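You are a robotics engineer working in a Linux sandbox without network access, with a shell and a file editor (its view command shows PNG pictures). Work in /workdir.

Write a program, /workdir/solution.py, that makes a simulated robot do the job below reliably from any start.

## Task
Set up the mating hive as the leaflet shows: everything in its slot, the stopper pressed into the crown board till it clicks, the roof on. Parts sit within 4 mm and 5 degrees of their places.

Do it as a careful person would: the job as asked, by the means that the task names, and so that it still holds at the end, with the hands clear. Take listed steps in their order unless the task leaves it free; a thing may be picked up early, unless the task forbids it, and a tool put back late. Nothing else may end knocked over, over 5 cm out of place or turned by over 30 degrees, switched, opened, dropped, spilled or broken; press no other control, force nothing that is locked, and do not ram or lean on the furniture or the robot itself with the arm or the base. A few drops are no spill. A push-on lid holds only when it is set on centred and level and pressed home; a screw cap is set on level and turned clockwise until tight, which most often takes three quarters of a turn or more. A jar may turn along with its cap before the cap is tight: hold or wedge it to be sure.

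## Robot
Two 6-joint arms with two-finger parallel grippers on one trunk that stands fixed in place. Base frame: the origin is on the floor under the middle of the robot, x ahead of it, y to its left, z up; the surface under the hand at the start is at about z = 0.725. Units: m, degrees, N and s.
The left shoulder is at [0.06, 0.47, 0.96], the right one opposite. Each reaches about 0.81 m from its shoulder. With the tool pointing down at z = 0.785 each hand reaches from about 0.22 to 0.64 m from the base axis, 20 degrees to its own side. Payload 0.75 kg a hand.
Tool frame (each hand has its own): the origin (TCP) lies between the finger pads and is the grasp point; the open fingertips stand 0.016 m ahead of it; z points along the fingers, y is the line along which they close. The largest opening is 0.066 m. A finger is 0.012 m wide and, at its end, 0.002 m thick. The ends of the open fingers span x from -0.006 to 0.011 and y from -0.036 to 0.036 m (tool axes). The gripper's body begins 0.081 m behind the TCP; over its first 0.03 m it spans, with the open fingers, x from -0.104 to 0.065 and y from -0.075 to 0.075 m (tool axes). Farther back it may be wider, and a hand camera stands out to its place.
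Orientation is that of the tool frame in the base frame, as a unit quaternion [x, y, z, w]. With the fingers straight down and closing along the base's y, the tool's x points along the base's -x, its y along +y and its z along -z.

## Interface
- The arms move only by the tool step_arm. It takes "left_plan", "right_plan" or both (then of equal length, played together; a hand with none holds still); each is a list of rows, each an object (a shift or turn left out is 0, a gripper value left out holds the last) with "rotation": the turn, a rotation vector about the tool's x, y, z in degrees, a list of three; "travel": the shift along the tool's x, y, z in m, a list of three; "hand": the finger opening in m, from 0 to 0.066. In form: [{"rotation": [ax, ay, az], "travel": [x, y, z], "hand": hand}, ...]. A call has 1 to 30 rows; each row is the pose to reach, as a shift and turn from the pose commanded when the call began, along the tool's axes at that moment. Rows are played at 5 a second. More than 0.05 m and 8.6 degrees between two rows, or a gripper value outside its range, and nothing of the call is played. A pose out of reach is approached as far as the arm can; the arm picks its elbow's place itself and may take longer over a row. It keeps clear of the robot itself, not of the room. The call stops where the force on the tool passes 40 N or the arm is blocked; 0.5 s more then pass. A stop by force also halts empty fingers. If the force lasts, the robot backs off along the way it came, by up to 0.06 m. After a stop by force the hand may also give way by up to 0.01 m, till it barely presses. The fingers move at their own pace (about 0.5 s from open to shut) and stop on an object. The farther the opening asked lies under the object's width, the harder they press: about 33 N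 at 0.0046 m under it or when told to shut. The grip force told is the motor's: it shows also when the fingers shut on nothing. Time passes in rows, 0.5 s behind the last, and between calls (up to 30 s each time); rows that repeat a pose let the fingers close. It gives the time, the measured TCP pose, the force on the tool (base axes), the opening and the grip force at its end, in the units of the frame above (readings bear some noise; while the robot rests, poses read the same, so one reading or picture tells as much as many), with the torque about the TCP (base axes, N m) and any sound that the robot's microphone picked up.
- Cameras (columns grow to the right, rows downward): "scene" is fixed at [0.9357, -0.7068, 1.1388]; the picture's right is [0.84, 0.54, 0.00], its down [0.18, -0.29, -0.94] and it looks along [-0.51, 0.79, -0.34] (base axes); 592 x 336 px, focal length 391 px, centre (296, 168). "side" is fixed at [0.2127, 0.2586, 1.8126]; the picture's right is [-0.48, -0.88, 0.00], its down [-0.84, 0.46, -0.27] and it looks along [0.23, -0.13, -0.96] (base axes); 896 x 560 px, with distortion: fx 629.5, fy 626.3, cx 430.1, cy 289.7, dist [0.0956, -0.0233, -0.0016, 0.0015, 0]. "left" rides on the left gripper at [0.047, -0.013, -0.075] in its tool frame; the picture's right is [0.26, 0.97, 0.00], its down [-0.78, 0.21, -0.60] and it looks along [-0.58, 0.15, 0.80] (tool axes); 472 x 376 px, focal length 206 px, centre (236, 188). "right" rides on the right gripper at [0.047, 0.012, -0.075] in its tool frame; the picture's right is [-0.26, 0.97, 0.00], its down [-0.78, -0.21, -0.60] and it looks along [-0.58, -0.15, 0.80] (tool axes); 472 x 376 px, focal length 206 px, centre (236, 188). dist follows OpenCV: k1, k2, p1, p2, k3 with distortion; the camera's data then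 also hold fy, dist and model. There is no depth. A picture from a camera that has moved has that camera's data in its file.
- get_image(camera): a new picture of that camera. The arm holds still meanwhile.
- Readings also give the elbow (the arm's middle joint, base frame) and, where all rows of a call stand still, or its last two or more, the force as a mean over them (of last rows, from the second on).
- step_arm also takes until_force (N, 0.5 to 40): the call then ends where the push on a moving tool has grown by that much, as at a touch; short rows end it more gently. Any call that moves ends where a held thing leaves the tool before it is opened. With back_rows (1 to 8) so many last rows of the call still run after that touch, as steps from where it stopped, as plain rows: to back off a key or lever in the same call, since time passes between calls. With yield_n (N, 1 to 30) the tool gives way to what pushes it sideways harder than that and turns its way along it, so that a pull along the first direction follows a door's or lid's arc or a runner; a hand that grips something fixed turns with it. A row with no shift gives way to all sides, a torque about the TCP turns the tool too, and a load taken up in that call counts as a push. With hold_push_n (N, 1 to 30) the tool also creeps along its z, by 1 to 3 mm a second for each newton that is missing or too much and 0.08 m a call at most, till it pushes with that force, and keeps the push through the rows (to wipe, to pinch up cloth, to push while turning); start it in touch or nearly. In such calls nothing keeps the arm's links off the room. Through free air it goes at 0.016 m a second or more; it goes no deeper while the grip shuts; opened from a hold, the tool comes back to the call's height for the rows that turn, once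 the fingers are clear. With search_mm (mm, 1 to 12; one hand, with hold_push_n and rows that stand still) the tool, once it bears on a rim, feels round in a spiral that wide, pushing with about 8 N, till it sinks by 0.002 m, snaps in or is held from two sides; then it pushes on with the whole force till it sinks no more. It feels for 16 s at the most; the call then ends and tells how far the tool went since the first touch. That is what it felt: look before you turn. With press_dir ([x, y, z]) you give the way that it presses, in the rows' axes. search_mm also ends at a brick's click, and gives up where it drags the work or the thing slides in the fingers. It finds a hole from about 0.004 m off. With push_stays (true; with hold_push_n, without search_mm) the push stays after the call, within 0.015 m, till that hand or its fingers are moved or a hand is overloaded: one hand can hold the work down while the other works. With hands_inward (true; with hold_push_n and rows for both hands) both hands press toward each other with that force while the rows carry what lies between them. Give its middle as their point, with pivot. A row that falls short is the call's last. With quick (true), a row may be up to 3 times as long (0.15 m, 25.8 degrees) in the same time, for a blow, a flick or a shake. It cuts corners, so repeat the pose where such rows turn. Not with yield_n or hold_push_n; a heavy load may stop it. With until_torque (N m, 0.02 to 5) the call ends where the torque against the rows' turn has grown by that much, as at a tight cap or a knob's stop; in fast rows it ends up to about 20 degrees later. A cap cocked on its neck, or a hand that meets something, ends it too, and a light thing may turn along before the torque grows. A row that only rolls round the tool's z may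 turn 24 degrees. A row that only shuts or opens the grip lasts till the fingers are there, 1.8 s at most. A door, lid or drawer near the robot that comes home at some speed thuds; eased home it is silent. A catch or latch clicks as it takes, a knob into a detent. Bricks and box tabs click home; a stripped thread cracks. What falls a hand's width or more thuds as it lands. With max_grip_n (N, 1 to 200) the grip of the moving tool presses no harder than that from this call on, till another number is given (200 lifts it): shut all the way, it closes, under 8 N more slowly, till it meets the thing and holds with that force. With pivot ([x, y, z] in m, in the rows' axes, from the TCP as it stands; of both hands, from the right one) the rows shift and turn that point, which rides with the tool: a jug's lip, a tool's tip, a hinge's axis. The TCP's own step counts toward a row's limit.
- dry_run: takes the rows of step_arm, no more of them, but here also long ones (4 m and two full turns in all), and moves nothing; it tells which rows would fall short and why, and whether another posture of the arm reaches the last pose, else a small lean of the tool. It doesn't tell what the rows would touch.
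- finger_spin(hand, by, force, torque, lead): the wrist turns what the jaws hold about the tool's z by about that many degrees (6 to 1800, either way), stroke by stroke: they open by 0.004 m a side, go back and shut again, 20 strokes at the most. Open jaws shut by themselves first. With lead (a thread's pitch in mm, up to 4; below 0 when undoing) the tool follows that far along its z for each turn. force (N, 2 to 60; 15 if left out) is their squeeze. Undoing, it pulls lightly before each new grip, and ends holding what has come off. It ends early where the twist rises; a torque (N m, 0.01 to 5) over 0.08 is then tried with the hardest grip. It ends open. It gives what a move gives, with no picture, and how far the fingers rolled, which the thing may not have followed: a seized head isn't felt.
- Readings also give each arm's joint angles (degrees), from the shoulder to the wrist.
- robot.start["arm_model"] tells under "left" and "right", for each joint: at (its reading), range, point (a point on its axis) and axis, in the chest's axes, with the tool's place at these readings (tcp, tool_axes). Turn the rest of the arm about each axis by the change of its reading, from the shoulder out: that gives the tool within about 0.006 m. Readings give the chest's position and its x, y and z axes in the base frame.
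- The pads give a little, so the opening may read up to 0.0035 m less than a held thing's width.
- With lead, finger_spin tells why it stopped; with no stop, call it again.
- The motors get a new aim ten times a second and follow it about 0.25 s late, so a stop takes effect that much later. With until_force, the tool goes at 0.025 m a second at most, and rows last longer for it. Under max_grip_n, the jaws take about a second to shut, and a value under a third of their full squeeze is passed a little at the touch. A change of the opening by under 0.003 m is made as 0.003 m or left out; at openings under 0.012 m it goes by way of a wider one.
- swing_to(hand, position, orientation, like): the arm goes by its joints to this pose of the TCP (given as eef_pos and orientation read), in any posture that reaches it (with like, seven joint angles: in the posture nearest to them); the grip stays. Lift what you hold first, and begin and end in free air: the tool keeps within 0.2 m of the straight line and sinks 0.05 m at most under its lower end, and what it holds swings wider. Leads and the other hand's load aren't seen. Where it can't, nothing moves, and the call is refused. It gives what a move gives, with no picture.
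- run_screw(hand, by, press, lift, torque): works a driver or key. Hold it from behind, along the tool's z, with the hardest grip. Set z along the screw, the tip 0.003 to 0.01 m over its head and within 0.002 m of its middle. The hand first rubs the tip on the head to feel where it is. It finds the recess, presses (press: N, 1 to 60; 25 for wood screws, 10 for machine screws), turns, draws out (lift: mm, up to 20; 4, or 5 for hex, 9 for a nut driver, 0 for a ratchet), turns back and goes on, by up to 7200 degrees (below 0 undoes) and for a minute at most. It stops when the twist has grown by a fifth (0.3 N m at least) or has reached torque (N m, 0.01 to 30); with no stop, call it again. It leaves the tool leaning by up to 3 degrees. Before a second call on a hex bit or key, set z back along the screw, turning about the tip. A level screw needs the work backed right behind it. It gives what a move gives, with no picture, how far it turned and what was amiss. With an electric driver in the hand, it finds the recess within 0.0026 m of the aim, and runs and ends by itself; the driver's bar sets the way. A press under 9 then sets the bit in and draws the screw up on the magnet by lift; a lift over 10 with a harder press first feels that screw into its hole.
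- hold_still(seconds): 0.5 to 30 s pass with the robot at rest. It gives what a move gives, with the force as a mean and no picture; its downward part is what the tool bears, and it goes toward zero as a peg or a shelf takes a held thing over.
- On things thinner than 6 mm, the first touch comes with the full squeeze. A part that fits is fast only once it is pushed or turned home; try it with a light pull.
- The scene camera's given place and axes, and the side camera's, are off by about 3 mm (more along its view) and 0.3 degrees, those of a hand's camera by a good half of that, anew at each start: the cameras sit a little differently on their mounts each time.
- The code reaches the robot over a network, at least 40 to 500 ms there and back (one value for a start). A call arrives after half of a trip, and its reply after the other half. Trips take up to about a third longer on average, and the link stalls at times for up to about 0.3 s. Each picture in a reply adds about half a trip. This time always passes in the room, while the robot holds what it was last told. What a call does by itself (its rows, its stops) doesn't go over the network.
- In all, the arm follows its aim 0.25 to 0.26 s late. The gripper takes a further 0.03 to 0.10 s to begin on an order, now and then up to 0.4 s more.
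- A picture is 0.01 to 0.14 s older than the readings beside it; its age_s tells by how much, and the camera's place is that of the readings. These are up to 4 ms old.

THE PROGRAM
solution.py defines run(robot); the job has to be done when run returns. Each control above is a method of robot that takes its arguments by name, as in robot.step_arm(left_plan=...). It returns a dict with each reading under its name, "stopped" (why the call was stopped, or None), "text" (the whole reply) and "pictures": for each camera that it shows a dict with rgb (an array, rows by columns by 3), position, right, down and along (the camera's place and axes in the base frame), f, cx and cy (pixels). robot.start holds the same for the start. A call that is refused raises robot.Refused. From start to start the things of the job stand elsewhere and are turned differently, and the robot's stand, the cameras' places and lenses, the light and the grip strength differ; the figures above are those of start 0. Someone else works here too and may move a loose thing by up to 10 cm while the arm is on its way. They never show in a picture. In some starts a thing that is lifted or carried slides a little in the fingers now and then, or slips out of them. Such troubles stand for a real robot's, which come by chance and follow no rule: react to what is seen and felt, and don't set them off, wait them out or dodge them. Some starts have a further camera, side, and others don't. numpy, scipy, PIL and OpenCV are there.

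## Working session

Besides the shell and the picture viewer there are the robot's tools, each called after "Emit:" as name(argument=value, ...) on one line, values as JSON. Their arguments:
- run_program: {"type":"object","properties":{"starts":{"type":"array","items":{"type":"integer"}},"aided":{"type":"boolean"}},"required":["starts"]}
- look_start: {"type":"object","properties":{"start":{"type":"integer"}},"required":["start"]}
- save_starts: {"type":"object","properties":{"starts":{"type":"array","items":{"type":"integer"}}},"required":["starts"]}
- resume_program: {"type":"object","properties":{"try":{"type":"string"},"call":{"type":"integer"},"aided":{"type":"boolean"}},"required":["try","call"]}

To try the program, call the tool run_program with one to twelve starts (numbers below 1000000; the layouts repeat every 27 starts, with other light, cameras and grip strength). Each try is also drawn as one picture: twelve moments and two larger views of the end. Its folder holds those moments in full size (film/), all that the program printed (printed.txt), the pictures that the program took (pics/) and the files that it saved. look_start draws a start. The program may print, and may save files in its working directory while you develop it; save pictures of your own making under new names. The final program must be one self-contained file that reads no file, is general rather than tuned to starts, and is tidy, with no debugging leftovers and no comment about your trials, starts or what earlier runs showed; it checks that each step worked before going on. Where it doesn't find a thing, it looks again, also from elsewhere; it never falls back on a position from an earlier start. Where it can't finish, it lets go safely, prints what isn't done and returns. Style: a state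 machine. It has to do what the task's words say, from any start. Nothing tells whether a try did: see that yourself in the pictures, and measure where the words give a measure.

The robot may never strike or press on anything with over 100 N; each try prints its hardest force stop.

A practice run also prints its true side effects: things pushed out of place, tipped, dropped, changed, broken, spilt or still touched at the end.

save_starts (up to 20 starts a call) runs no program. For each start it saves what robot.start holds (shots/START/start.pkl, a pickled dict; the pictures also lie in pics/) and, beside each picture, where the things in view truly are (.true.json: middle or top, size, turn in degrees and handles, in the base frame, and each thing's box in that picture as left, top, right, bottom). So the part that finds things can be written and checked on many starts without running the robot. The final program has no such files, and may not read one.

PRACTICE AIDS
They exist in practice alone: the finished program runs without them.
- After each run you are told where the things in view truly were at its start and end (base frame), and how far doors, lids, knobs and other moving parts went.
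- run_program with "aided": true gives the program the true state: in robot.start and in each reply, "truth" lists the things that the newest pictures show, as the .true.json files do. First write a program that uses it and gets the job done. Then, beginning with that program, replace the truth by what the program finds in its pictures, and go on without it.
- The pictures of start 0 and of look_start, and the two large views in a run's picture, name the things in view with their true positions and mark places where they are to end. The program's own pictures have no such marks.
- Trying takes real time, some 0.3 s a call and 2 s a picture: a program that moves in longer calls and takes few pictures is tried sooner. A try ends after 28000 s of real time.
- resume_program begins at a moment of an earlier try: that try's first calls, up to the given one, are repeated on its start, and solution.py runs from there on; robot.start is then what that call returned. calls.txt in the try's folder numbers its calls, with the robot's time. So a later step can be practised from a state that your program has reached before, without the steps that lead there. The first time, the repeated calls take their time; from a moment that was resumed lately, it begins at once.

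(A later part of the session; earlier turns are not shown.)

```bash
cd /workdir/dev; cat src/a_geometry.py src/b_things.py
```

```text
"""Sets up the mating hive as its leaflet shows.

The hand cameras find every thing by fitting the edges of its known shape. A Kalman filter
holds the poses of the things together with the errors of the arms' joint readings. A state
machine stands the hive within reach, then picks, seats and checks each part in its turn.
"""
import math
from collections import Counter, namedtuple
from itertools import product

import cv2
import numpy as np
from scipy.sparse.csgraph import dijkstra
from scipy.spatial import ConvexHull
from scipy.spatial.transform import Rotation

MM = 0.001
TABLE = 0.725
EYE = np.eye(4)


# ------------------------------------------------------------------ geometry

def unit(v):
    v = np.asarray(v, float)
    return v / (np.linalg.norm(v, axis=-1, keepdims=True) + 1e-12)


def pose(p=(0, 0, 0), R=None):
    T = np.eye(4)
    T[:3, 3] = p
    if R is not None:
        T[:3, :3] = R
    return T


def shift(x=0, y=0, z=0):
    """A translation given in mm."""
    return pose((x * MM, y * MM, z * MM))


def turn(axis, degrees):
    return pose(R=cv2.Rodrigues(unit(axis) * math.radians(degrees))[0])


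def rx(degrees):
    return turn((1, 0, 0), degrees)


def ry(degrees):
    return turn((0, 1, 0), degrees)


def rz(degrees):
    return turn((0, 0, 1), degrees)


def inv(T):
    out = np.zeros_like(T)
    out[..., :3, :3] = np.swapaxes(T[..., :3, :3], -1, -2)
    out[..., :3, 3:] = -out[..., :3, :3] @ T[..., :3, 3:]
    out[..., 3, 3] = 1
    return out


def apply(T, points):
    return np.asarray(points) @ np.swapaxes(T[..., :3, :3], -1, -2) + (T[:3, 3] if T.ndim == 2 else T[..., None, :3, 3])


def step_pose(step):
    """The pose for a step: a shift in m, then a rotation vector in radians."""
    return pose(step[:3], cv2.Rodrigues(np.array(step[3:], float))[0])


def step_poses(steps):
    """step_pose for many steps at once."""
    out = np.tile(EYE, (len(steps), 1, 1))
    out[:, :3, :3], out[:, :3, 3] = Rotation.from_rotvec(steps[:, 3:]).as_matrix(), steps[:, :3]
    return out


def step_between(A, B):
    D = inv(A) @ B
    return np.r_[D[:3, 3], cv2.Rodrigues(D[:3, :3])[0].ravel()]


def angle_between(A, B):
    return math.degrees(np.linalg.norm(step_between(A, B)[3:]))


def adjoint(T):
    """Carries a small step from the axes of T to those that T is given in."""
    R = T[:3, :3]
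    return np.block([[R, np.cross(T[:3, 3], R.T).T], [np.zeros((3, 3)), R]])


def spread(x, y, z, about_x, about_y, about_z):
    """Standard deviations of a pose, from mm and degrees."""
    return np.diag([x * MM, y * MM, z * MM, *np.radians([about_x, about_y, about_z])])


def camera_pose(picture):
    u, _, v = np.linalg.svd(np.array([picture["right"], picture["down"], picture["along"]], float).T)
    return pose(picture["position"], u @ v)


CORNERS = np.array([(x, y, z) for x in (-1, 1) for y in (-1, 1) for z in (-1, 1)], float)


class Boxes:
    """Oriented boxes: a pose and three half sizes each."""

    def __init__(self, poses, halves):
        self.poses, self.halves = np.reshape(poses, (-1, 4, 4)), np.reshape(halves, (-1, 3))

    @classmethod
    def of(cls, spans):
        """From rows (x0, x1, y0, y1, z0, z1) in mm."""
        spans = np.array([s[:6] for s in spans], float).reshape(-1, 3, 2) * MM
        return cls([pose(c) for c in spans.mean(2)], np.ptp(spans, axis=2) / 2)

    def __add__(self, other):
        return Boxes(np.vstack([self.poses, other.poses]), np.vstack([self.halves, other.halves]))

    def moved(self, T):
        return Boxes(T @ self.poses, self.halves)

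    def corners(self):
        return apply(self.poses, CORNERS * self.halves[:, None])

    def gaps(self, poses, others, far=0.04):
        """The least gap to the others, up to far, with these boxes at each of the poses."""
        placed = np.reshape(poses, (-1, 1, 4, 4)) @ self.poses
        out = np.full(len(placed), far)
        back = inv(others.poses)
        radius = np.linalg.norm(self.halves, axis=1)
        for first in range(0, len(placed), 100):
            mine = placed[first:first + 100]
            local = np.abs(apply(back, mine[..., :3, 3].reshape(-1, 3))) - others.halves[:, None]
            near = np.linalg.norm(np.maximum(local, 0), axis=2).reshape(len(back), len(mine), -1) < radius + far
            b, n, a = np.nonzero(near)
            np.minimum.at(out, n + first, separation(back[b] @ mine[n, a], others.halves[b], self.halves[a]))
        return out

    def hide(self, origins, targets):
        """Whether a box lies between each origin and its target."""
        back = inv(self.poses)
        a, b = apply(back, origins), apply(back, targets)
        d = np.where(np.abs(b - a) < 1e-9, 1e-9, b - a)
        one, two = (-self.halves[:, None] - a) / d, (self.halves[:, None] - a) / d
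        enter, leave = np.minimum(one, two).max(2), np.maximum(one, two).min(2)
        return ((enter < leave) & (leave > 0) & (enter < 0.98)).any(0)


def separation(T, a, b):
    """Separating axis gaps between boxes a at the origin and boxes b at the poses T."""
    R, t = T[:, :3, :3], T[:, :3, 3]
    A = np.abs(R)
    best = np.maximum((np.abs(t) - a - (A * b[:, None]).sum(2)).max(1),
                      (np.abs((R * t[:, :, None]).sum(1)) - b - (A * a[:, :, None]).sum(1)).max(1))
    for i in range(3):
        j, k = (i + 1) % 3, (i + 2) % 3
        apart = np.abs(t[:, k, None] * R[:, j] - t[:, j, None] * R[:, k])
        reach = (a[:, j, None] * A[:, k] + a[:, k, None] * A[:, j]
                 + np.roll(b, -1, 1) * np.roll(A[:, i], -2, 1) + np.roll(b, -2, 1) * np.roll(A[:, i], -1, 1))
        length = np.sqrt(np.maximum(1 - R[:, i] ** 2, 1e-9))
        best = np.maximum(best, np.where(length > 0.05, (apart - reach) / length, -1).max(1))
    return best


# ------------------------------------------------------------------ the robot's build

UPPER_ARM = np.array([0.06, 0, 0.3])
FOREARM, WRIST_TO_TOOL = 0.3, 0.1997
JOINT_AXES = np.eye(3)[[2, 1, 1, 2, 1, 2]]
JOINT_OFFSETS = np.array([(0, 0, 0), (0, 0, 0), UPPER_ARM, (0, 0, FOREARM), (0, 0, 0), (0, 0, 0)])
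JOINT_LOW = np.array([-120, -85, 20, -125, 8, -174])
JOINT_HIGH = np.array([120, 71.5, 160, 125, 125, 174])
LEEWAY_SCALE = np.array([1, 3, 1, 1, 1.5, 1.5])
DOWN = ry(180)

# Cross sections of a finger in mm: tool z, x from and to, inner and outer face.
FINGER = np.array([(16, -1, 8, 0, 2.5), (-5, -8, 13, 0.5, 9), (-30, -19, 20, 2, 17),
                   (-45, -25, 26, 3, 26), (-55, -25, 26, 3.5, 27), (-81, -22, 18, 4, 26)])
PALM = Boxes.of([(-28, 28, -75, 75, -112, -81), (0, 65, -28, 28, -112, -72),
                 (-104, 0, -32, 32, -150, -81), (-45, 45, -40, 40, -200, -112)])
FOREARM_BOX = Boxes.of([(-40, 40, -45, 45, -40, 320)])
UPPER_ARM_BOX = Boxes.of([(-40, 80, -55, 55, 0, 330)])
TRUNK = Boxes.of([(-150, 170, -600, 600, 700, 900)])
TABLE_TOP = Boxes.of([(0, 1500, -1000, 1000, 600, TABLE / MM)])


def links(shoulder, q):
    """The frames of the six joints and of the tool, for one set of joint angles (degrees) or many."""
    q = np.radians(q)
    frames, T = [], pose(shoulder)
    for k, (offset, axis) in enumerate(zip(JOINT_OFFSETS, JOINT_AXES)):
        a, b = (0, 1) if axis[2] else (2, 0)
        joint = np.zeros((*q.shape[:-1], 4, 4)) + pose(offset)
        joint[..., a, a] = joint[..., b, b] = np.cos(q[..., k])
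        joint[..., b, a], joint[..., a, b] = np.sin(q[..., k]), -np.sin(q[..., k])
        T = T @ joint
        frames.append(T)
    return np.stack(frames + [T @ pose((0, 0, WRIST_TO_TOOL))], -3)


def jacobian(shoulder, q):
    """The step of the tool for a radian at each joint."""
    frames = inv(links(shoulder, q)[-1]) @ links(shoulder, q)[:-1]
    axes = (frames[:, :3, :3] @ JOINT_AXES[:, :, None])[:, :, 0]
    return np.c_[np.cross(frames[:, :3, 3], axes), axes].T


def joints_for(shoulder, T):
    """Joint angles with the elbow up and the wrist bent down, for one tool pose or many."""
    R = T[..., :3, :3]
    w = T[..., :3, 3] - R[..., 2] * WRIST_TO_TOOL - shoulder
    upper, far = np.linalg.norm(UPPER_ARM), np.linalg.norm(w, axis=-1)
    lean = np.arctan2(np.hypot(w[..., 0], w[..., 1]), w[..., 2])
    waist = np.arctan2(w[..., 1], w[..., 0])
    split = (upper ** 2 - FOREARM ** 2) / far
    lift = lean - np.arccos(np.clip((far + split) / (2 * upper), -1, 1)) - math.atan2(UPPER_ARM[0], UPPER_ARM[2])
    pitch = lean + np.arccos(np.clip((far - split) / (2 * FOREARM), -1, 1))
    c, s, cp, sp = (f(a)[..., None] for a in (waist, pitch) for f in (np.cos, np.sin))
    ahead, y = c * R[..., 0, :] + s * R[..., 1, :], c * R[..., 1, :] - s * R[..., 0, :]
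    x, z = cp * ahead - sp * R[..., 2, :], sp * ahead + cp * R[..., 2, :]
    return np.degrees(np.stack([waist, lift, pitch - lift, np.arctan2(y[..., 2], x[..., 2]),
                                np.arccos(np.clip(z[..., 2], -1, 1)), np.arctan2(z[..., 1], -z[..., 0])], -1))


def leeway(shoulder, T):
    """Roughly the degrees left to the nearest joint limit; below zero where the pose is out of reach."""
    q = joints_for(shoulder, T)
    far = np.linalg.norm(T[..., :3, 3] - T[..., :3, 2] * WRIST_TO_TOOL - shoulder, axis=-1)
    beyond = np.maximum(far - np.linalg.norm(UPPER_ARM) - FOREARM, 0) / MM
    return (np.minimum(q - JOINT_LOW, JOINT_HIGH - q) * LEEWAY_SCALE).min(-1) - beyond


def finger_section(z):
    return [np.interp(-z, -FINGER[:, 0], FINGER[:, k]) for k in range(1, 5)]


def gripper(opening):
    """The boxes of a gripper in its tool frame."""
    cuts, spans = (16, 12, 7, 1, -6, -17, -32, -81), []
    for ahead, behind in zip(cuts, cuts[1:]):
        x0, x1, _, outer = finger_section(max(behind + 1, -55))
        inner = finger_section(ahead)[2]
        spans += [(x0, x1, s * (opening / 2 / MM + inner), s * (opening / 2 / MM + outer), behind, ahead) for s in (1, -1)]
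    return Boxes.of(spans) + PALM


def finger_hulls(opening):
    """Convex pieces of both fingers in the tool frame, eight corners each."""
    rings = np.array([[[(x, s * (opening / 2 / MM + y), z) for x in (x0, x1) for y in (y0, y1)]
                       for z, x0, x1, y0, y1 in FINGER] for s in (1, -1)]) * MM
    return np.concatenate([rings[:, :-1], rings[:, 1:]], 2).reshape(-1, 8, 3)


# ------------------------------------------------------------------ the things

# Brightness, redness and blueness (see features) of each material beyond those of the table,
# on faces that look up and on faces that look sideways.
COLOURS = {
    "table": ((0, 0, 0), (0, 0, 0)),
    "yellow": ((0.58, 0.12, -0.7), (0.3, 0.28, -1.05)),
    "pine": ((0.37, 0.19, -0.35), (0.25, 0.28, -0.5)),
    "ply": ((0.47, 0.28, -0.48), (0.1, 0.38, -0.6)),
    "beech": ((0.33, 0.3, -0.44), (0, 0.36, -0.55)),
    "walnut": ((0, 0.29, -0.37), (-0.2, 0.39, -0.57)),
    "cream": ((0.55, 0.11, -0.25), (0.28, 0.23, -0.42)),
    "comb": ((0.1, 0.45, -0.87), (0.02, 0.45, -0.87)),
    "cork": ((0.44, 0.28, -0.47), (0.05, 0.34, -0.53)),
    "white": ((0.63, 0.04, -0.03), (0.36, 0.08, -0.14)),
    "paper": ((0.65, 0.04, -0.04), (0.6, 0.04, -0.04)),
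    "fondant": ((0.35, 0.07, -0.24), (0.35, 0.07, -0.24)),
    "green": ((0.15, -0.45, -0.22), (-0.18, -0.35, -0.3)),
    "red": ((0.25, 1.16, -0.56), (0.05, 1.23, -0.63)),
    "teal": ((0.06, -0.43, 0.18), (-0.21, -0.36, 0.11)),
    "dark": ((-0.32, 0.13, -0.17), (-0.36, 0.16, -0.24)),
    "hole": ((-0.09, 0.09, -0.11), (-0.09, 0.09, -0.11)),
}
TABLE_LOOK = np.array([2.72, -0.04, 0.03])
LOOKS = TABLE_LOOK + np.array(list(COLOURS.values()))
GLARING = TABLE_LOOK[0] + 0.22
MATERIAL = {name: i for i, name in enumerate(COLOURS)}
HUE_DOUBT = np.array([{"table": 0.5, "dark": 0.9, "hole": 0.8}.get(name, 0.15) for name in COLOURS])


def outermost(points):
    """The few points that span most of the convex hull."""
    ways = np.vstack([CORNERS * weights for weights in ((1, 1, 1), (4, 1, 1), (1, 4, 1), (1, 1, 4))])
    return points[np.unique((points @ ways.T).argmax(0))]


class Shape:
    """A solid of boxes (x0, x1, y0, y1, z0, z1, material) and upright cones
    (r0, r1, z0, z1, material), given in mm, with points along its edges."""
    STEP = 2.5 * MM

    def __init__(self, boxes, cones=(), solid=None):
        spans = np.array([b[:6] for b in boxes], float).reshape(-1, 3, 2) * MM
        self.lo, self.hi = spans.min(2), spans.max(2)
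        self.material = np.array([MATERIAL[b[6]] for b in boxes], int)
        self.cones = [(*np.array(c[:4]) * MM, MATERIAL[c[4]]) for c in cones]
        self.solid = Boxes.of(solid or boxes)
        points, ways = (np.vstack(x) for x in zip(*self.edges()))
        first = np.sort(np.unique(points.round(4), axis=0, return_index=True)[1])
        self.points, self.ways = points[first], ways[first]
        self.low, self.high = self.points.min(0), self.points.max(0)
        self.middle = (self.low + self.high) / 2
        self.materials = {*self.material, *(c[4] for c in self.cones)} - {MATERIAL["dark"], MATERIAL["hole"]}
        self.hull = outermost(self.points if cones and not boxes else self.solid.corners().reshape(-1, 3))

    def edges(self):
        axes = np.eye(3)
        for lo, hi in zip(self.lo, self.hi):
            for a in range(3):
                n = int((hi[a] - lo[a]) / self.STEP + 0.5)
                u, v = axes[(a + 1) % 3], axes[(a + 2) % 3]
                for corner in (0 * u, u, v, u + v):
                    p = lo + (hi - lo) * (corner + np.outer((np.arange(n) + 0.5) / max(n, 1), axes[a]))
                    around = np.sort([self.filling(p + 2e-5 * w) for w in (u + v, u - v, v - u, -u - v)], 0)
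                    count = (around > 0).sum(0)
                    keep = (count % 2 == 1) | ((count == 2) & (around[2] != around[3]))
                    yield p[keep], np.tile(axes[a], (keep.sum(), 1))
        out = np.array([rz(a)[:3, 0] for a in range(0, 360, 5)])
        for r0, r1, z0, z1, _ in self.cones:
            foot, top = r0 * out + z0 * axes[2], r1 * out + z1 * axes[2]
            for rim in (foot, top):
                yield rim[::2], np.cross(axes[2], out[::2])
            for z in np.arange(z0 + self.STEP, z1, self.STEP):
                yield foot + (top - foot) * (z - z0) / (z1 - z0), unit(top - foot)

    def filling(self, p):
        inside = np.all((p[:, None] > self.lo) & (p[:, None] < self.hi), 2)
        return (inside * self.material).max(1, initial=0)

    def cast(self, o, d):
        """Which of the unit rays d from o hit, and distance, material and normal for these."""
        r = 1 / np.where(np.abs(d) < 1e-9, 1e-9, d)
        a, b = (self.low - MM - o) * r, (self.high + MM - o) * r
        near = np.flatnonzero(np.maximum(np.minimum(a, b).max(1), 0) < np.maximum(a, b).min(1))
        d, r = d[near], r[near].astype(np.float32)
        far, material, normal = np.full(len(d), np.inf), np.zeros(len(d), int), np.zeros((len(d), 3))
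        if len(self.lo) and len(d):
            lo, hi = (self.lo - o).astype(np.float32), (self.hi - o).astype(np.float32)
            ends = [(lo[:, k] * r[:, k, None], hi[:, k] * r[:, k, None]) for k in range(3)]
            enter = [np.minimum(*e) for e in ends]
            first = np.maximum(np.maximum(enter[0], enter[1]), enter[2])
            last = np.minimum(np.minimum(np.maximum(*ends[0]), np.maximum(*ends[1])), np.maximum(*ends[2]))
            first = np.where((first < last) & (first > 0), first, np.inf)
            box, rows = first.argmin(1), np.arange(len(d))
            axis = np.argmax([e[rows, box] for e in enter], 0)
            far[:], material[:] = first[rows, box], self.material[box]
            normal[rows, axis] = -np.sign(d[rows, axis])
        for r0, r1, z0, z1, stuff in self.cones if len(d) else ():
            slope = (r1 - r0) / (z1 - z0)
            radius = r0 + slope * (o[2] - z0)
            A = d[:, 0] ** 2 + d[:, 1] ** 2 - (slope * d[:, 2]) ** 2
            B = d[:, :2] @ o[:2] - radius * slope * d[:, 2]
            root = B * B - A * (o[:2] @ o[:2] - radius ** 2)
            wall = (-B - np.sqrt(np.maximum(root, 0))) / np.where(np.abs(A) < 1e-9, 1e-9, A)
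            p = o + d * wall[:, None]
            hits = [(wall, (root > 0) & (p[:, 2] > z0) & (p[:, 2] < z1), unit(p * [1, 1, 0]))]
            for rim, z, sign in ((r0, z0, -1), (r1, z1, 1)):
                cap = (z - o[2]) * r[:, 2]
                inside = np.linalg.norm(o[:2] + d[:, :2] * cap[:, None], axis=1) < rim
                hits.append((cap, inside, np.tile([0, 0, sign], (len(d), 1))))
            for distance, hit, n in hits:
                hit = hit & (distance > 0) & (distance < far)
                far[hit], material[hit], normal[hit] = distance[hit], stuff, n[hit]
        return near, far, material, normal


def both(box, axis):
    """A box and its mirror image along the axis."""
    return [box, tuple(-v if i // 2 == axis else v for i, v in enumerate(box))]


FRAME_SLOTS = (-85, -50, -15, 20)
RACK_SLOTS = (-84, -40, 4, 48)
RACK_END_SLOT = 90
PORCH = -40


def hive_shape():
    walls = both((-119, 119, 60, 66, 0, 118, "yellow"), 1) + both((113, 119, -60, 60, 0, 118, "yellow"), 0)
    liner = both((105, 113, -60, 60, 0, 112, "pine"), 0) + [(-105, 105, -52, 52, 0, 12, "pine")]
    for box in ((-105, 43, 52, 60, 0, 102), (49, 105, 52, 60, 0, 112), (49, 54, 47, 52, 0, 100)):
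        liner += both((*box, "pine"), 1)
    ends = [-105] + [x + side for x in FRAME_SLOTS for side in (-10, 10)] + [43]
    for x0, x1 in zip(ends[::2], ends[1::2]):
        liner += both((x0, x1, 52, 60, 102, 112, "pine"), 1)
    porch = (both((26, 32, -71.4, -66, 12, 44, "pine"), 0) + both((19, 32, -75.3, -71.4, 12, 44, "pine"), 0)
             + [(-36, 36, -88, -66, 4, 12, "pine"), (-16, 16, -66.1, -66, 14, 25.5, "dark")])
    return Shape(walls + liner + [(x0 + PORCH, x1 + PORCH, *rest) for x0, x1, *rest in porch])


def rack_shape():
    rails = [(x + side * 10.2, x + side * 15.4) for x in RACK_SLOTS for side in (1, -1)]
    rails += [(RACK_END_SLOT + side * 3, RACK_END_SLOT + side * 8.6) for side in (1, -1)]
    return Shape([(-107, 107, -60, 60, 0, 12, "walnut")] + [(*x, -57, 57, 12, 26, "walnut") for x in rails])


def slide_shape():
    body = [(-25, 25, 0, 3.4, 0, 56, "red"), (-8, 8, -18, 0, 39, 56, "red")]
    return Shape(body + [(k * 4.5 - 1, k * 4.5 + 1, -0.05, 3.45, 3.5, 16, "dark") for k in range(-3, 4)], solid=body)


HIVE, RACK, SLIDE = hive_shape(), rack_shape(), slide_shape()
EXCLUDER = Shape([(-2, 2, -59, 59, 0, 98, "green")])
FEEDER = Shape(both((21.5, 24.5, -51, 51, 0, 97, "white"), 0) + both((-21.5, 21.5, 48, 51, 0, 97, "white"), 1)
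               + [(-21.5, 21.5, -4, 4, 62, 97, "white"), (-21.5, 21.5, -48, 48, 3, 62, "fondant"),
                  (-21.5, 21.5, -48, 48, 0, 3, "white")])
FRAME = Shape([(-9, 9, -59, 59, 79, 88, "cream"), (-8.9, 8.9, -41, 41, 6, 79, "comb"), (-9, 9, -41, 41, 0, 6, "cream")]
              + both((-9, 9, 41, 47, 0, 79, "cream"), 1), solid=[(-9, 9, -59, 59, 79, 88), (-9, 9, -47, 47, 0, 79)])
CROWN = Shape([(-112, 112, -59, 59, 0, 6, "ply")] + both((40, 95, -8.6, 8.6, 6, 23, "beech"), 0), [(12, 12, 6, 6.05, "hole")])
STOPPER = Shape([], [(11.5, 13.3, 0, 22, "cork")], solid=[(-12, 12, -12, 12, 0, 22)])
ROOF = Shape([(-126.3, 126.3, -73.3, 73.3, 0, 45.6, "teal"), (-44.5, 44.5, -9.7, 9.7, 45.6, 65.2, "beech")])
HOLDER = Shape([(-32.5, 32.5, -40, 40, 0, 11.5, "beech")] + both((2.7, 8.4, -37, 37, 11.5, 32, "beech"), 0))
LEAFLET = Shape([(-210, 210, 0, 3, 0, 297, "paper")])
```

```bash
cd /workdir/dev; cat src/c_vision.py src/d_search.py
```

```text
# ------------------------------------------------------------------ what is known

class Node:
    """A frame that rides on its parent, or stands in the room if it has none."""

    def __init__(self, name, T=EYE, parent=None):
        self.name, self.T, self.parent, self.slot = name, T, parent, None

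    @property
    def world(self):
        return self.T if self.parent is None else self.parent.world @ self.T

    def rides_on(self, other):
        return self is other or (self.parent is not None and self.parent.rides_on(other))

    def state(self):
        return self.T

    def nudge(self, state, step):
        self.T = state @ step_pose(step)

    def basis(self):
        """The step of this frame for each of its uncertain quantities."""
        return np.eye(6)

    def sway(self, size):
        """The step of this frame in the room, as a function of all uncertain quantities."""
        M = np.zeros((6, size)) if self.parent is None else adjoint(inv(self.T)) @ self.parent.sway(size)
        M[:, self.slot] += self.basis()
        return M


class Belief:
    """The joint covariance of all nodes, six quantities each."""

    def __init__(self):
        self.nodes, self.cov = [], np.zeros((0, 0))

    def reset(self, node, doubt):
        if node.slot is None:
            node.slot = slice(len(self.cov), len(self.cov) + 6)
            self.nodes.append(node)
            self.cov = np.pad(self.cov, (0, 6))
        self.cov[node.slot, :] = self.cov[:, node.slot] = 0
        self.loosen(node, doubt)

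    def loosen(self, node, doubt):
        self.cov[node.slot, node.slot] += doubt @ doubt.T

    def relative(self, node, other):
        size = len(self.cov)
        return node.sway(size) - adjoint(inv(node.world) @ other.world) @ other.sway(size)

    def save(self):
        return [(n, n.parent, n.state()) for n in self.nodes], self.cov.copy()

    def restore(self, saved):
        for node, parent, state in saved[0]:
            node.parent = parent
            node.nudge(state, np.zeros(6))
        self.cov = saved[1].copy()


# ------------------------------------------------------------------ fitting shapes to pictures

def features(rgb):
    """Brightness and two colour ratios, on a logarithmic scale."""
    c = np.log(np.asarray(rgb, np.float32) + 12)
    r, g, b = c[..., 0], c[..., 1], c[..., 2]
    return np.stack([(r + g) * 0.3, (r - g) * 1.2, b - (r + g) / 2], -1)


def colour_fit(seen, expected):
    """1 where the hue and saturation seen agree with those expected, falling to 0."""
    c, e = seen[..., 1:], expected[..., 1:]
    strength = (e * e).sum(-1)
    scale = np.clip((c * e).sum(-1) / (strength + 1e-6), 0.55, 1.35)
    off = ((c - scale[..., None] * e) ** 2).sum(-1)
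    return 1 / (1 + (off / (0.02 + 0.03 * strength)) ** 2)


def sample(image, uv):
    uv = uv.astype(np.float32)
    return cv2.remap(image, uv[..., 0], uv[..., 1], cv2.INTER_LINEAR, borderMode=cv2.BORDER_REPLICATE)


def cast(things, o, d):
    """Distance, material and normal of what each ray meets first."""
    far, material, normal = np.full(len(d), np.inf), np.zeros(len(d), int), np.tile([0.0, 0, 1], (len(d), 1))
    for thing in things:
        T = thing.world
        R = T[:3, :3]
        rays, distance, stuff, n = thing.shape.cast((o - T[:3, 3]) @ R, d @ R)
        nearer = distance < far[rays]
        rays = rays[nearer]
        far[rays], material[rays], normal[rays] = distance[nearer], stuff[nearer], n[nearer] @ R.T
    return far, material, normal


class Picture:
    def __init__(self, data, camera):
        self.camera, self.rgb = camera, data["rgb"]
        self.f = np.array([data["f"], data.get("fy", data["f"])])
        self.centre = np.array([data["cx"], data["cy"]]) - 0.5
        self.distortion = data.get("dist")
        self.size = np.array(self.rgb.shape[1::-1])
        self.soft = cv2.GaussianBlur(self.rgb.astype(np.float32), (0, 0), 0.6)
        self.features = features(self.soft)
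        self.hidden = np.zeros(self.rgb.shape[:2], np.uint8)

    def project(self, points):
        local = apply(inv(self.camera.world), points)
        u = local[..., :2] / np.maximum(local[..., 2:], MM)
        if self.distortion is not None:
            k1, k2, p1, p2 = self.distortion[:4]
            x, y = u[..., 0], u[..., 1]
            r2 = np.minimum(x * x + y * y, 2)
            g = 1 + k1 * r2 + k2 * r2 * r2
            u = np.stack([x * g + 2 * p1 * x * y + p2 * (r2 + 2 * x * x), y * g + p1 * (r2 + 2 * y * y) + 2 * p2 * x * y], -1)
        return u * self.f + self.centre

    def cover(self, hulls, margin, mask=None):
        """Marks the pixels behind convex bodies, given by their corners, as hidden."""
        mask = self.hidden if mask is None else mask
        depth = apply(inv(self.camera.world), hulls)[..., 2]
        for corners, ahead in zip(self.project(hulls), depth):
            if ahead.max() > 0.01:
                outline = cv2.convexHull(np.clip(corners, -3e4, 3e4).astype(np.int32))
                cv2.fillConvexPoly(mask, outline, 1)
                cv2.polylines(mask, [outline], True, 1, 2 * margin)

    def shows(self, uv, border=2):
        inside = np.all((uv >= border) & (uv <= self.size - 1 - border), -1)
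        at = np.clip(np.rint(uv), 0, self.size - 1).astype(int)
        return inside & (self.hidden[at[..., 1], at[..., 0]] == 0)


class Outline:
    """The visible edge points of one thing in one picture, with the look of both sides."""

    def __init__(self, picture, thing, scene, most=350):
        self.picture, self.thing = picture, thing
        T, eye = thing.world, picture.camera.world[:3, 3]
        points, ways = apply(T, thing.shape.points), thing.shape.ways @ T[:3, :3].T
        uv = picture.project(points)
        i = np.flatnonzero(picture.shows(uv) & ((points - eye) @ picture.camera.world[:3, 2] > 0.02))
        ray = unit(points[i] - eye)
        seen = cast(scene, eye, ray)[0] > np.linalg.norm(points[i] - eye, axis=1) - 0.4 * MM
        i, ray = i[seen], ray[seen]
        along = picture.project(points[i] + ways[i] * MM) - uv[i]
        normal = unit(along[:, ::-1] * [-1, 1])
        across = unit(np.cross(ray, ways[i]))
        across *= np.sign(((picture.project(points[i] + across * MM) - uv[i]) * normal).sum(1))[:, None]
        beside = unit(ray + across * np.array([0.25, -0.25, 2, -2])[:, None, None] / picture.f[0])
        far, material, facing = (x.reshape(4, len(i), *x.shape[1:]) for x in cast(scene, eye, beside.reshape(-1, 3)))
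        up = np.clip(facing[..., 2:], 0, 1)
        looks = LOOKS[material, 0] * up + LOOKS[material, 1] * (1 - up)
        contrast = np.linalg.norm(looks[0] - looks[1], axis=1)
        crease = (np.abs((facing[0] * facing[1]).sum(1)) < 0.5) | (np.ptp(np.minimum(far[:2], 9), axis=0) > 0.015)
        crowded = (np.linalg.norm(looks[:2] - looks[2:], axis=2) > 0.12) | ((facing[:2] * facing[2:]).sum(2) < 0.5)
        length = np.minimum(np.linalg.norm(along, axis=1) * Shape.STEP / MM / 3, 1)
        weight = np.where(contrast > 0.12, np.minimum(contrast / 0.5, 1), 0.25 * crease) * length * 0.35 ** crowded.sum(0)
        change = looks[0] - looks[1] + looks[2] - looks[3]
        k = np.flatnonzero(weight > 0.04)
        stride = max(1, len(k) / most)
        k = k[(np.arange(int(len(k) / stride)) * stride).astype(int)]
        self.points, self.normal, self.weight = thing.shape.points[i[k]], normal[k], weight[k] * stride
        self.looks, self.doubt = looks[2:, k], HUE_DOUBT[material[2:, k]]
        self.change, self.signed = unit(change[k]), np.linalg.norm(change[k], axis=1) > 0.24

    def profile(self, reach, pitch):
        """How much each place along each point's normal looks like that edge, and where it is."""
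        uv = self.picture.project(apply(self.thing.world, self.points))
        gap, count = int(round(1 / pitch)), int(math.ceil(reach / pitch))
        t = np.arange(-count - 2 * gap, count + 2 * gap + 1) * pitch
        at = uv[:, None] + t[:, None] * self.normal[:, None]
        seen, light = sample(self.picture.features, at), sample(self.picture.soft, at)
        glare = np.clip((light[..., 0] - 238) / 15, 0, 0.85)

        def aside(values, pixels):
            return values[:, (2 + pixels) * gap:values.shape[1] - (2 - pixels) * gap]

        change = aside(seen, 1) - aside(seen, -1)
        size = np.linalg.norm(change, axis=-1)
        agree = (change * self.change[:, None]).sum(-1) / (size + 1e-6)
        score = np.where(self.signed[:, None], np.clip(agree, 0, 1), 0.8) * size ** 2 / (size ** 2 + 0.006)
        for pixels, look, doubt in zip((2, -2), self.looks, self.doubt[..., None]):
            doubt = np.maximum(doubt, aside(glare, pixels) * (look[:, :1] > GLARING))
            score *= doubt + (1 - doubt) * colour_fit(aside(seen, pixels), look[:, None])
        slope = np.linalg.norm(aside(light, 1) - aside(light, -1), axis=-1)
        before, here, after = slope[:, :-2], slope[:, 1:-1], slope[:, 2:]
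        peak = np.pad((here >= before) & (here > after), ((0, 0), (1, 1)))
        fine = np.clip(0.5 * (before - after) / np.minimum(before - 2 * here + after, -1e-6), -0.5, 0.5)
        shown = self.picture.shows(at, 1)
        return score * peak * aside(shown, 2) * aside(shown, -2), aside(t[None], 0) + np.pad(fine, ((0, 0), (1, 1))) * pitch

    def jacobian(self):
        """Pixels along the normals for a step of the thing."""
        nearby = self.picture.project(apply(self.thing.world, self.points + np.eye(4, 3)[:, None] * 1e-4))
        slope = ((nearby[:3] - nearby[3]) * self.normal).sum(2).T * 1e4
        return np.c_[slope, np.cross(self.points, slope)]


class Fit:
    """Moves the nodes, within their uncertainty, till the things' edges fall on those seen."""
    TRUST = 0.25
    SHAKE = spread(0.15, 0.15, 0.25, 0.05, 0.05, 0.05)

    def __init__(self, belief, pictures, things, scene, tries=3, reach=60):
        self.belief, self.things, self.scene, self.reach = belief, things, scene, reach
        self.pairs = [(p, t) for p in pictures for t in things]
        self.start = [(node, node.state()) for node in belief.nodes]
        self.rng = np.random.default_rng(0)
        self.whiten()
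        self.z, self.cov = np.zeros(self.root.shape[1]), np.eye(self.root.shape[1])
        self.draw()
        results = []
        for z in self.guesses(tries):
            self.set(z)
            self.refine(3.5, 2.2, 1.5)
            self.refine(1.3, 1.0)
            results.append((self.judge(), self.z))
        self.set(max(results, key=lambda r: r[0])[1])
        self.refine(1.0, 0.8)
        self.merit = self.judge()

    def whiten(self):
        """Finds the few independent unit normal quantities that show in the pictures."""
        M = np.array([self.belief.relative(t, p.camera) for p, t in self.pairs])
        scaled = (M * np.array([1, 1, 1, 0.1, 0.1, 0.1])[:, None]).reshape(-1, M.shape[2])
        size, way = np.linalg.eigh(scaled @ self.belief.cov @ scaled.T)
        keep = size > 1e-10
        self.root = self.belief.cov @ scaled.T @ (way[:, keep] / np.sqrt(size[keep]))
        self.steps = dict(zip(self.pairs, M @ self.root))

    def set(self, z):
        self.z, x = z, self.root @ z
        for node, state in self.start:
            node.nudge(state, x[node.slot])

    def draw(self):
        self.lines = [o for o in (Outline(p, t, self.scene) for p, t in self.pairs) if len(o.points) > 2]
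        if self.lines:
            self.J = np.vstack([o.jacobian() @ self.steps[o.picture, o.thing] for o in self.lines])
            self.weight = np.concatenate([o.weight for o in self.lines])
            ends = np.cumsum([0] + [len(o.points) for o in self.lines])
            self.rows = [slice(a, b) for a, b in zip(ends, ends[1:])]

    def profiles(self, reach, pitch=1.0):
        return (np.vstack(x) for x in zip(*(o.profile(reach, pitch) for o in self.lines)))

    def guesses(self, tries, draws=500):
        """Distinct starting points, from random sets of likely edge matches."""
        if not self.lines:
            return [self.z]
        wander = np.linalg.norm(self.J, axis=1)
        reach = int(np.clip(2.5 * np.percentile(wander, 85) + 2, 4, self.reach))
        score, at = self.profiles(reach)
        odds = (score ** 2 * self.weight[:, None] * np.exp(-0.5 * (at / (1.5 * wander[:, None] + 1)) ** 2)).ravel()
        if odds.sum() <= 0:
            return [self.z]
        Z = [self.z[None]]
        for k in (2, 3, 4, 6):
            pick = self.rng.choice(len(odds), (draws, k), p=odds / odds.sum())
            A = self.J[pick // score.shape[1]]
            Z.append((A * np.linalg.solve(A @ A.transpose(0, 2, 1) + 0.7 * np.eye(k), at.ravel()[pick][..., None])).sum(1))
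        Z = np.vstack(Z)
        some = self.rng.permutation(len(score))[:300]
        J, weight = self.J[some], self.weight[some] * len(score) / len(some)
        score, at, rows = score[some].astype(np.float32), at[some], np.arange(len(some))
        apart = np.subtract.outer(*[np.arange(score.shape[1], dtype=np.float32)] * 2)
        for width in (2.5, 1.8, 1.2):
            near = score[:, None, :] * np.exp(-0.5 * (apart / width) ** 2)
            where = np.clip(np.rint(Z @ J.T) + reach, 0, 2 * reach).astype(int)
            value = near.max(2)[rows, where] * weight
            best = np.argsort(0.5 * (Z * Z).sum(1) - self.TRUST * value.sum(1))[:60]
            goal = at[rows, near.argmax(2)[rows, where[best]]]
            WJ = value[best][:, :, None] * J * self.TRUST / width
            Z = np.linalg.solve(WJ.transpose(0, 2, 1) @ J + np.eye(J.shape[1]), (WJ * goal[:, :, None]).sum(1)[..., None])[..., 0]
        out = []
        for z in Z:
            if len(out) < tries and all(np.average((J @ (z - y)) ** 2, weights=weight) > 4 for y in out):
                out.append(z)
        return out

    def matches(self, width):
        score, at = self.profiles(2.5 * width + 1, 0.5 if width < 2 else 1.0)
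        near = score * np.exp(-0.5 * (at / width) ** 2)
        rows, k = np.arange(len(near)), near.argmax(1)
        return near[rows, k] * self.weight, at[rows, k]

    def refine(self, *widths):
        self.draw()
        for width in widths if self.lines else ():
            value, goal = self.matches(width)
            self.stiffness = value * self.TRUST / (0.5 * width) ** 2
            WJ = self.J * self.stiffness[:, None]
            self.set(self.z + np.linalg.solve(WJ.T @ self.J + np.eye(len(self.z)), WJ.T @ goal - self.z))

    def judge(self):
        """Sets for each thing the edge length that should show, and the share of it that does."""
        self.due, found = dict.fromkeys(self.things, 0.0), dict.fromkeys(self.things, 0.0)
        if self.lines:
            value = self.matches(1.0)[0]
            for line, rows in zip(self.lines, self.rows):
                found[line.thing] += value[rows].sum()
                self.due[line.thing] += line.weight.sum()
        self.share = {t: found[t] / (self.due[t] + 1) for t in self.things}
        return self.TRUST * (sum(found.values()) - 0.3 * sum(self.due.values())) - 0.5 * self.z @ self.z

    def keep(self):
        """Narrows the belief by what was seen, allowing for small errors of shape and lens."""
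        gain = np.eye(len(self.z))
        for line, rows in zip(self.lines, self.rows) if self.lines else ():
            J, steps = line.jacobian(), self.steps[line.picture, line.thing]
            told = (J * self.stiffness[rows, None]).T @ J
            shake = adjoint(inv(line.thing.world) @ line.picture.camera.world) @ self.SHAKE
            gain += steps.T @ np.linalg.solve(np.eye(6) + told @ shake @ shake.T, told) @ steps
        self.belief.cov = self.belief.cov - self.root @ (np.eye(len(gain)) - np.linalg.inv(gain)) @ self.root.T


# ------------------------------------------------------------------ searching by colour

FIELD = np.array([(0.16, -0.62), (0.78, 0.62)])


def table_look(picture):
    """The features of the bare table in this picture."""
    x, y = np.meshgrid(np.linspace(0.25, 0.65, 50), np.linspace(-0.55, 0.55, 120))
    points = np.c_[x.ravel(), y.ravel(), np.full(x.size, TABLE)]
    uv = picture.project(points)
    seen = sample(picture.features, uv[None])[0][picture.shows(uv)]
    seen = seen[np.all(np.abs(seen - TABLE_LOOK) < (0.42, 0.17, 0.2), 1)]
    return np.median(seen, 0) if len(seen) > 100 else TABLE_LOOK


def likeness(picture, materials):
    """For each pixel, from 0 to 1, how much it looks like one of the materials."""
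    seen = picture.features - (table_look(picture) - TABLE_LOOK).astype(np.float32)
    best = np.zeros(seen.shape[:2], np.float32)
    for look in [*(x for m in materials for x in (*LOOKS[m], LOOKS[m].mean(0))), TABLE_LOOK]:
        strength = np.linalg.norm(look[1:] - TABLE_LOOK[1:])
        width = np.array([0.2, 0.06 + 0.12 * strength, 0.07 + 0.15 * strength], np.float32)
        like = 1 / (1 + (((seen - look.astype(np.float32)) / width) ** 2).sum(-1) / 4) ** 3
        if look is TABLE_LOOK:
            return best / (best + like + 0.08)
        best = np.maximum(best, like)


def scattered(places, scores, count, crowd):
    """The indices of the best places, but of no more than a crowd close together."""
    out = []
    for k in np.argsort(-scores)[:50 * count]:
        if len(out) < count and (np.linalg.norm(places[out] - places[k], axis=1) < 0.06).sum() < crowd:
            out.append(k)
    return out


class Hunt:
    """Finds poses at which the outline of a convex body is filled with its colours, and no more."""
    WAYS = np.array([(math.cos(a), math.sin(a)) for a in np.arange(0.2, 2 * math.pi, math.pi / 6)], np.float32)

    def __init__(self, pictures, hull, materials, others, rng):
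        self.hull, self.rng, self.views = hull, rng, []
        self.middle = (hull.min(0) + hull.max(0)) / 2
        for picture in pictures:
            hidden = picture.hidden.copy()
            for other in others:
                picture.cover(apply(other.world, other.shape.hull)[None], 1, hidden)
            self.views.append((picture, np.pad((likeness(picture, materials) - 0.4) * (hidden == 0), 1)))

    def score(self, poses):
        total = np.zeros(len(poses))
        for picture, like in self.views:
            middle = apply(poses, self.middle[None])[:, 0]
            ahead = (middle - picture.camera.world[:3, 3]) @ picture.camera.world[:3, 2] > 0.08
            i = np.flatnonzero(ahead & (np.abs(picture.project(middle) - picture.size / 2) < picture.size * 0.6).all(1))
            uv = picture.project(apply(poses[i], self.hull)).astype(np.float32)
            rim = np.take_along_axis(uv, (uv @ self.WAYS.T).argmax(1)[..., None], 1)
            rim = np.concatenate([rim, (rim + np.roll(rim, 1, 1)) / 2, (rim + 3 * np.roll(rim, 1, 1)) / 4], 1)
            centre = rim.mean(1, keepdims=True)
            out = rim - centre
            band = unit(out) * (2 + 0.06 * np.linalg.norm(out, axis=2, keepdims=True))
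            for weight, at in ((0.4, centre + out * 0.45), (0.6, rim - band), (-0.8, rim + 1.3 * band)):
                at = np.clip(at + 1.5, 0, picture.size + 1).astype(int)
                total[i] += weight * like[at[..., 1], at[..., 0]].mean(1)
        return total

    def stand(self, places, turns):
        """Poses with the middle over x, y and the lowest corner at z."""
        poses = np.tile(EYE, (len(places), 1, 1))
        poses[:, :3, :3] = turns
        poses[:, :3, 3] = places - np.c_[(turns @ self.middle)[:, :2], (turns[:, 2] @ self.hull.T).min(1)]
        return poses

    def best(self, rests, tumbled=False, count=4, draws=7000):
        """The likeliest poses, resting on the table in one of the given ways or lying anyhow."""
        rng = self.rng
        places = np.c_[rng.uniform(*FIELD, (draws, 2)), np.full(draws, TABLE)]
        turns = Rotation.from_rotvec(rng.uniform(-math.pi, math.pi, (draws, 1)) * (0, 0, 1)).as_matrix()
        turns = turns @ np.array(rests)[rng.integers(len(rests), size=draws), :3, :3]
        return self.climb(places, turns, tumbled, count)

    def fallen(self, T, draws=15000):
        """The likeliest poses after a fall from the given one, on top of whatever was below."""
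        rng, middle = self.rng, apply(T, self.middle)
        places = np.c_[middle[:2] + rng.normal(size=(draws, 2)) * 0.04, rng.uniform(TABLE, min(middle[2], TABLE + 0.14) + MM, draws)]
        turns = Rotation.from_rotvec(rng.normal(size=(draws, 3)) * rng.choice((0.1, 0.4, 1.5), (draws, 1))).as_matrix()
        return self.climb(places, turns @ T[:3, :3], True, 4)

    def climb(self, places, turns, tumbled, count):
        rng = self.rng
        keep = scattered(places, self.score(self.stand(places, turns)), 40, 10)
        places, turns = places[keep], turns[keep]
        free = np.array([1, 1, tumbled, tumbled, tumbled, 1])
        for size in (1, 1, 0.5, 0.5, 0.25, 0.12) + (0.5, 0.25, 0.12) * tumbled:
            steps = rng.normal(size=(len(places), 30, 6)) * free * size * (0.014, 0.014, 0.008, 0.4, 0.4, 0.4)
            steps[:, 0] = 0
            near = (places[:, None] + steps[..., :3]).reshape(-1, 3)
            near[:, 2] = np.maximum(near[:, 2], TABLE)
            turned = Rotation.from_rotvec(steps[..., 3:].reshape(-1, 3)).as_matrix() @ np.repeat(turns, 30, 0)
            scores = self.score(self.stand(near, turned)).reshape(-1, 30)
            keep = scores.argmax(1) + 30 * np.arange(len(places))
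            places, turns, scores = near[keep], turned[keep], scores.max(1)
        poses, out = self.stand(places, turns), []
        for k in np.argsort(-scores):
            if scores[k] > max(0.15, 0.45 * scores.max()) and not any(self.same(poses[k], poses[i]) for i in out):
                out.append(k)
        return list(poses[out][scattered(places[out], scores[out], count, 2)])

    def same(self, A, B):
        apart = np.linalg.norm(apply(A, self.hull)[:, None] - apply(B, self.hull), axis=2)
        return apart.min(1).mean() < 0.008 + 0.06 * np.ptp(self.hull, axis=0).max()
```

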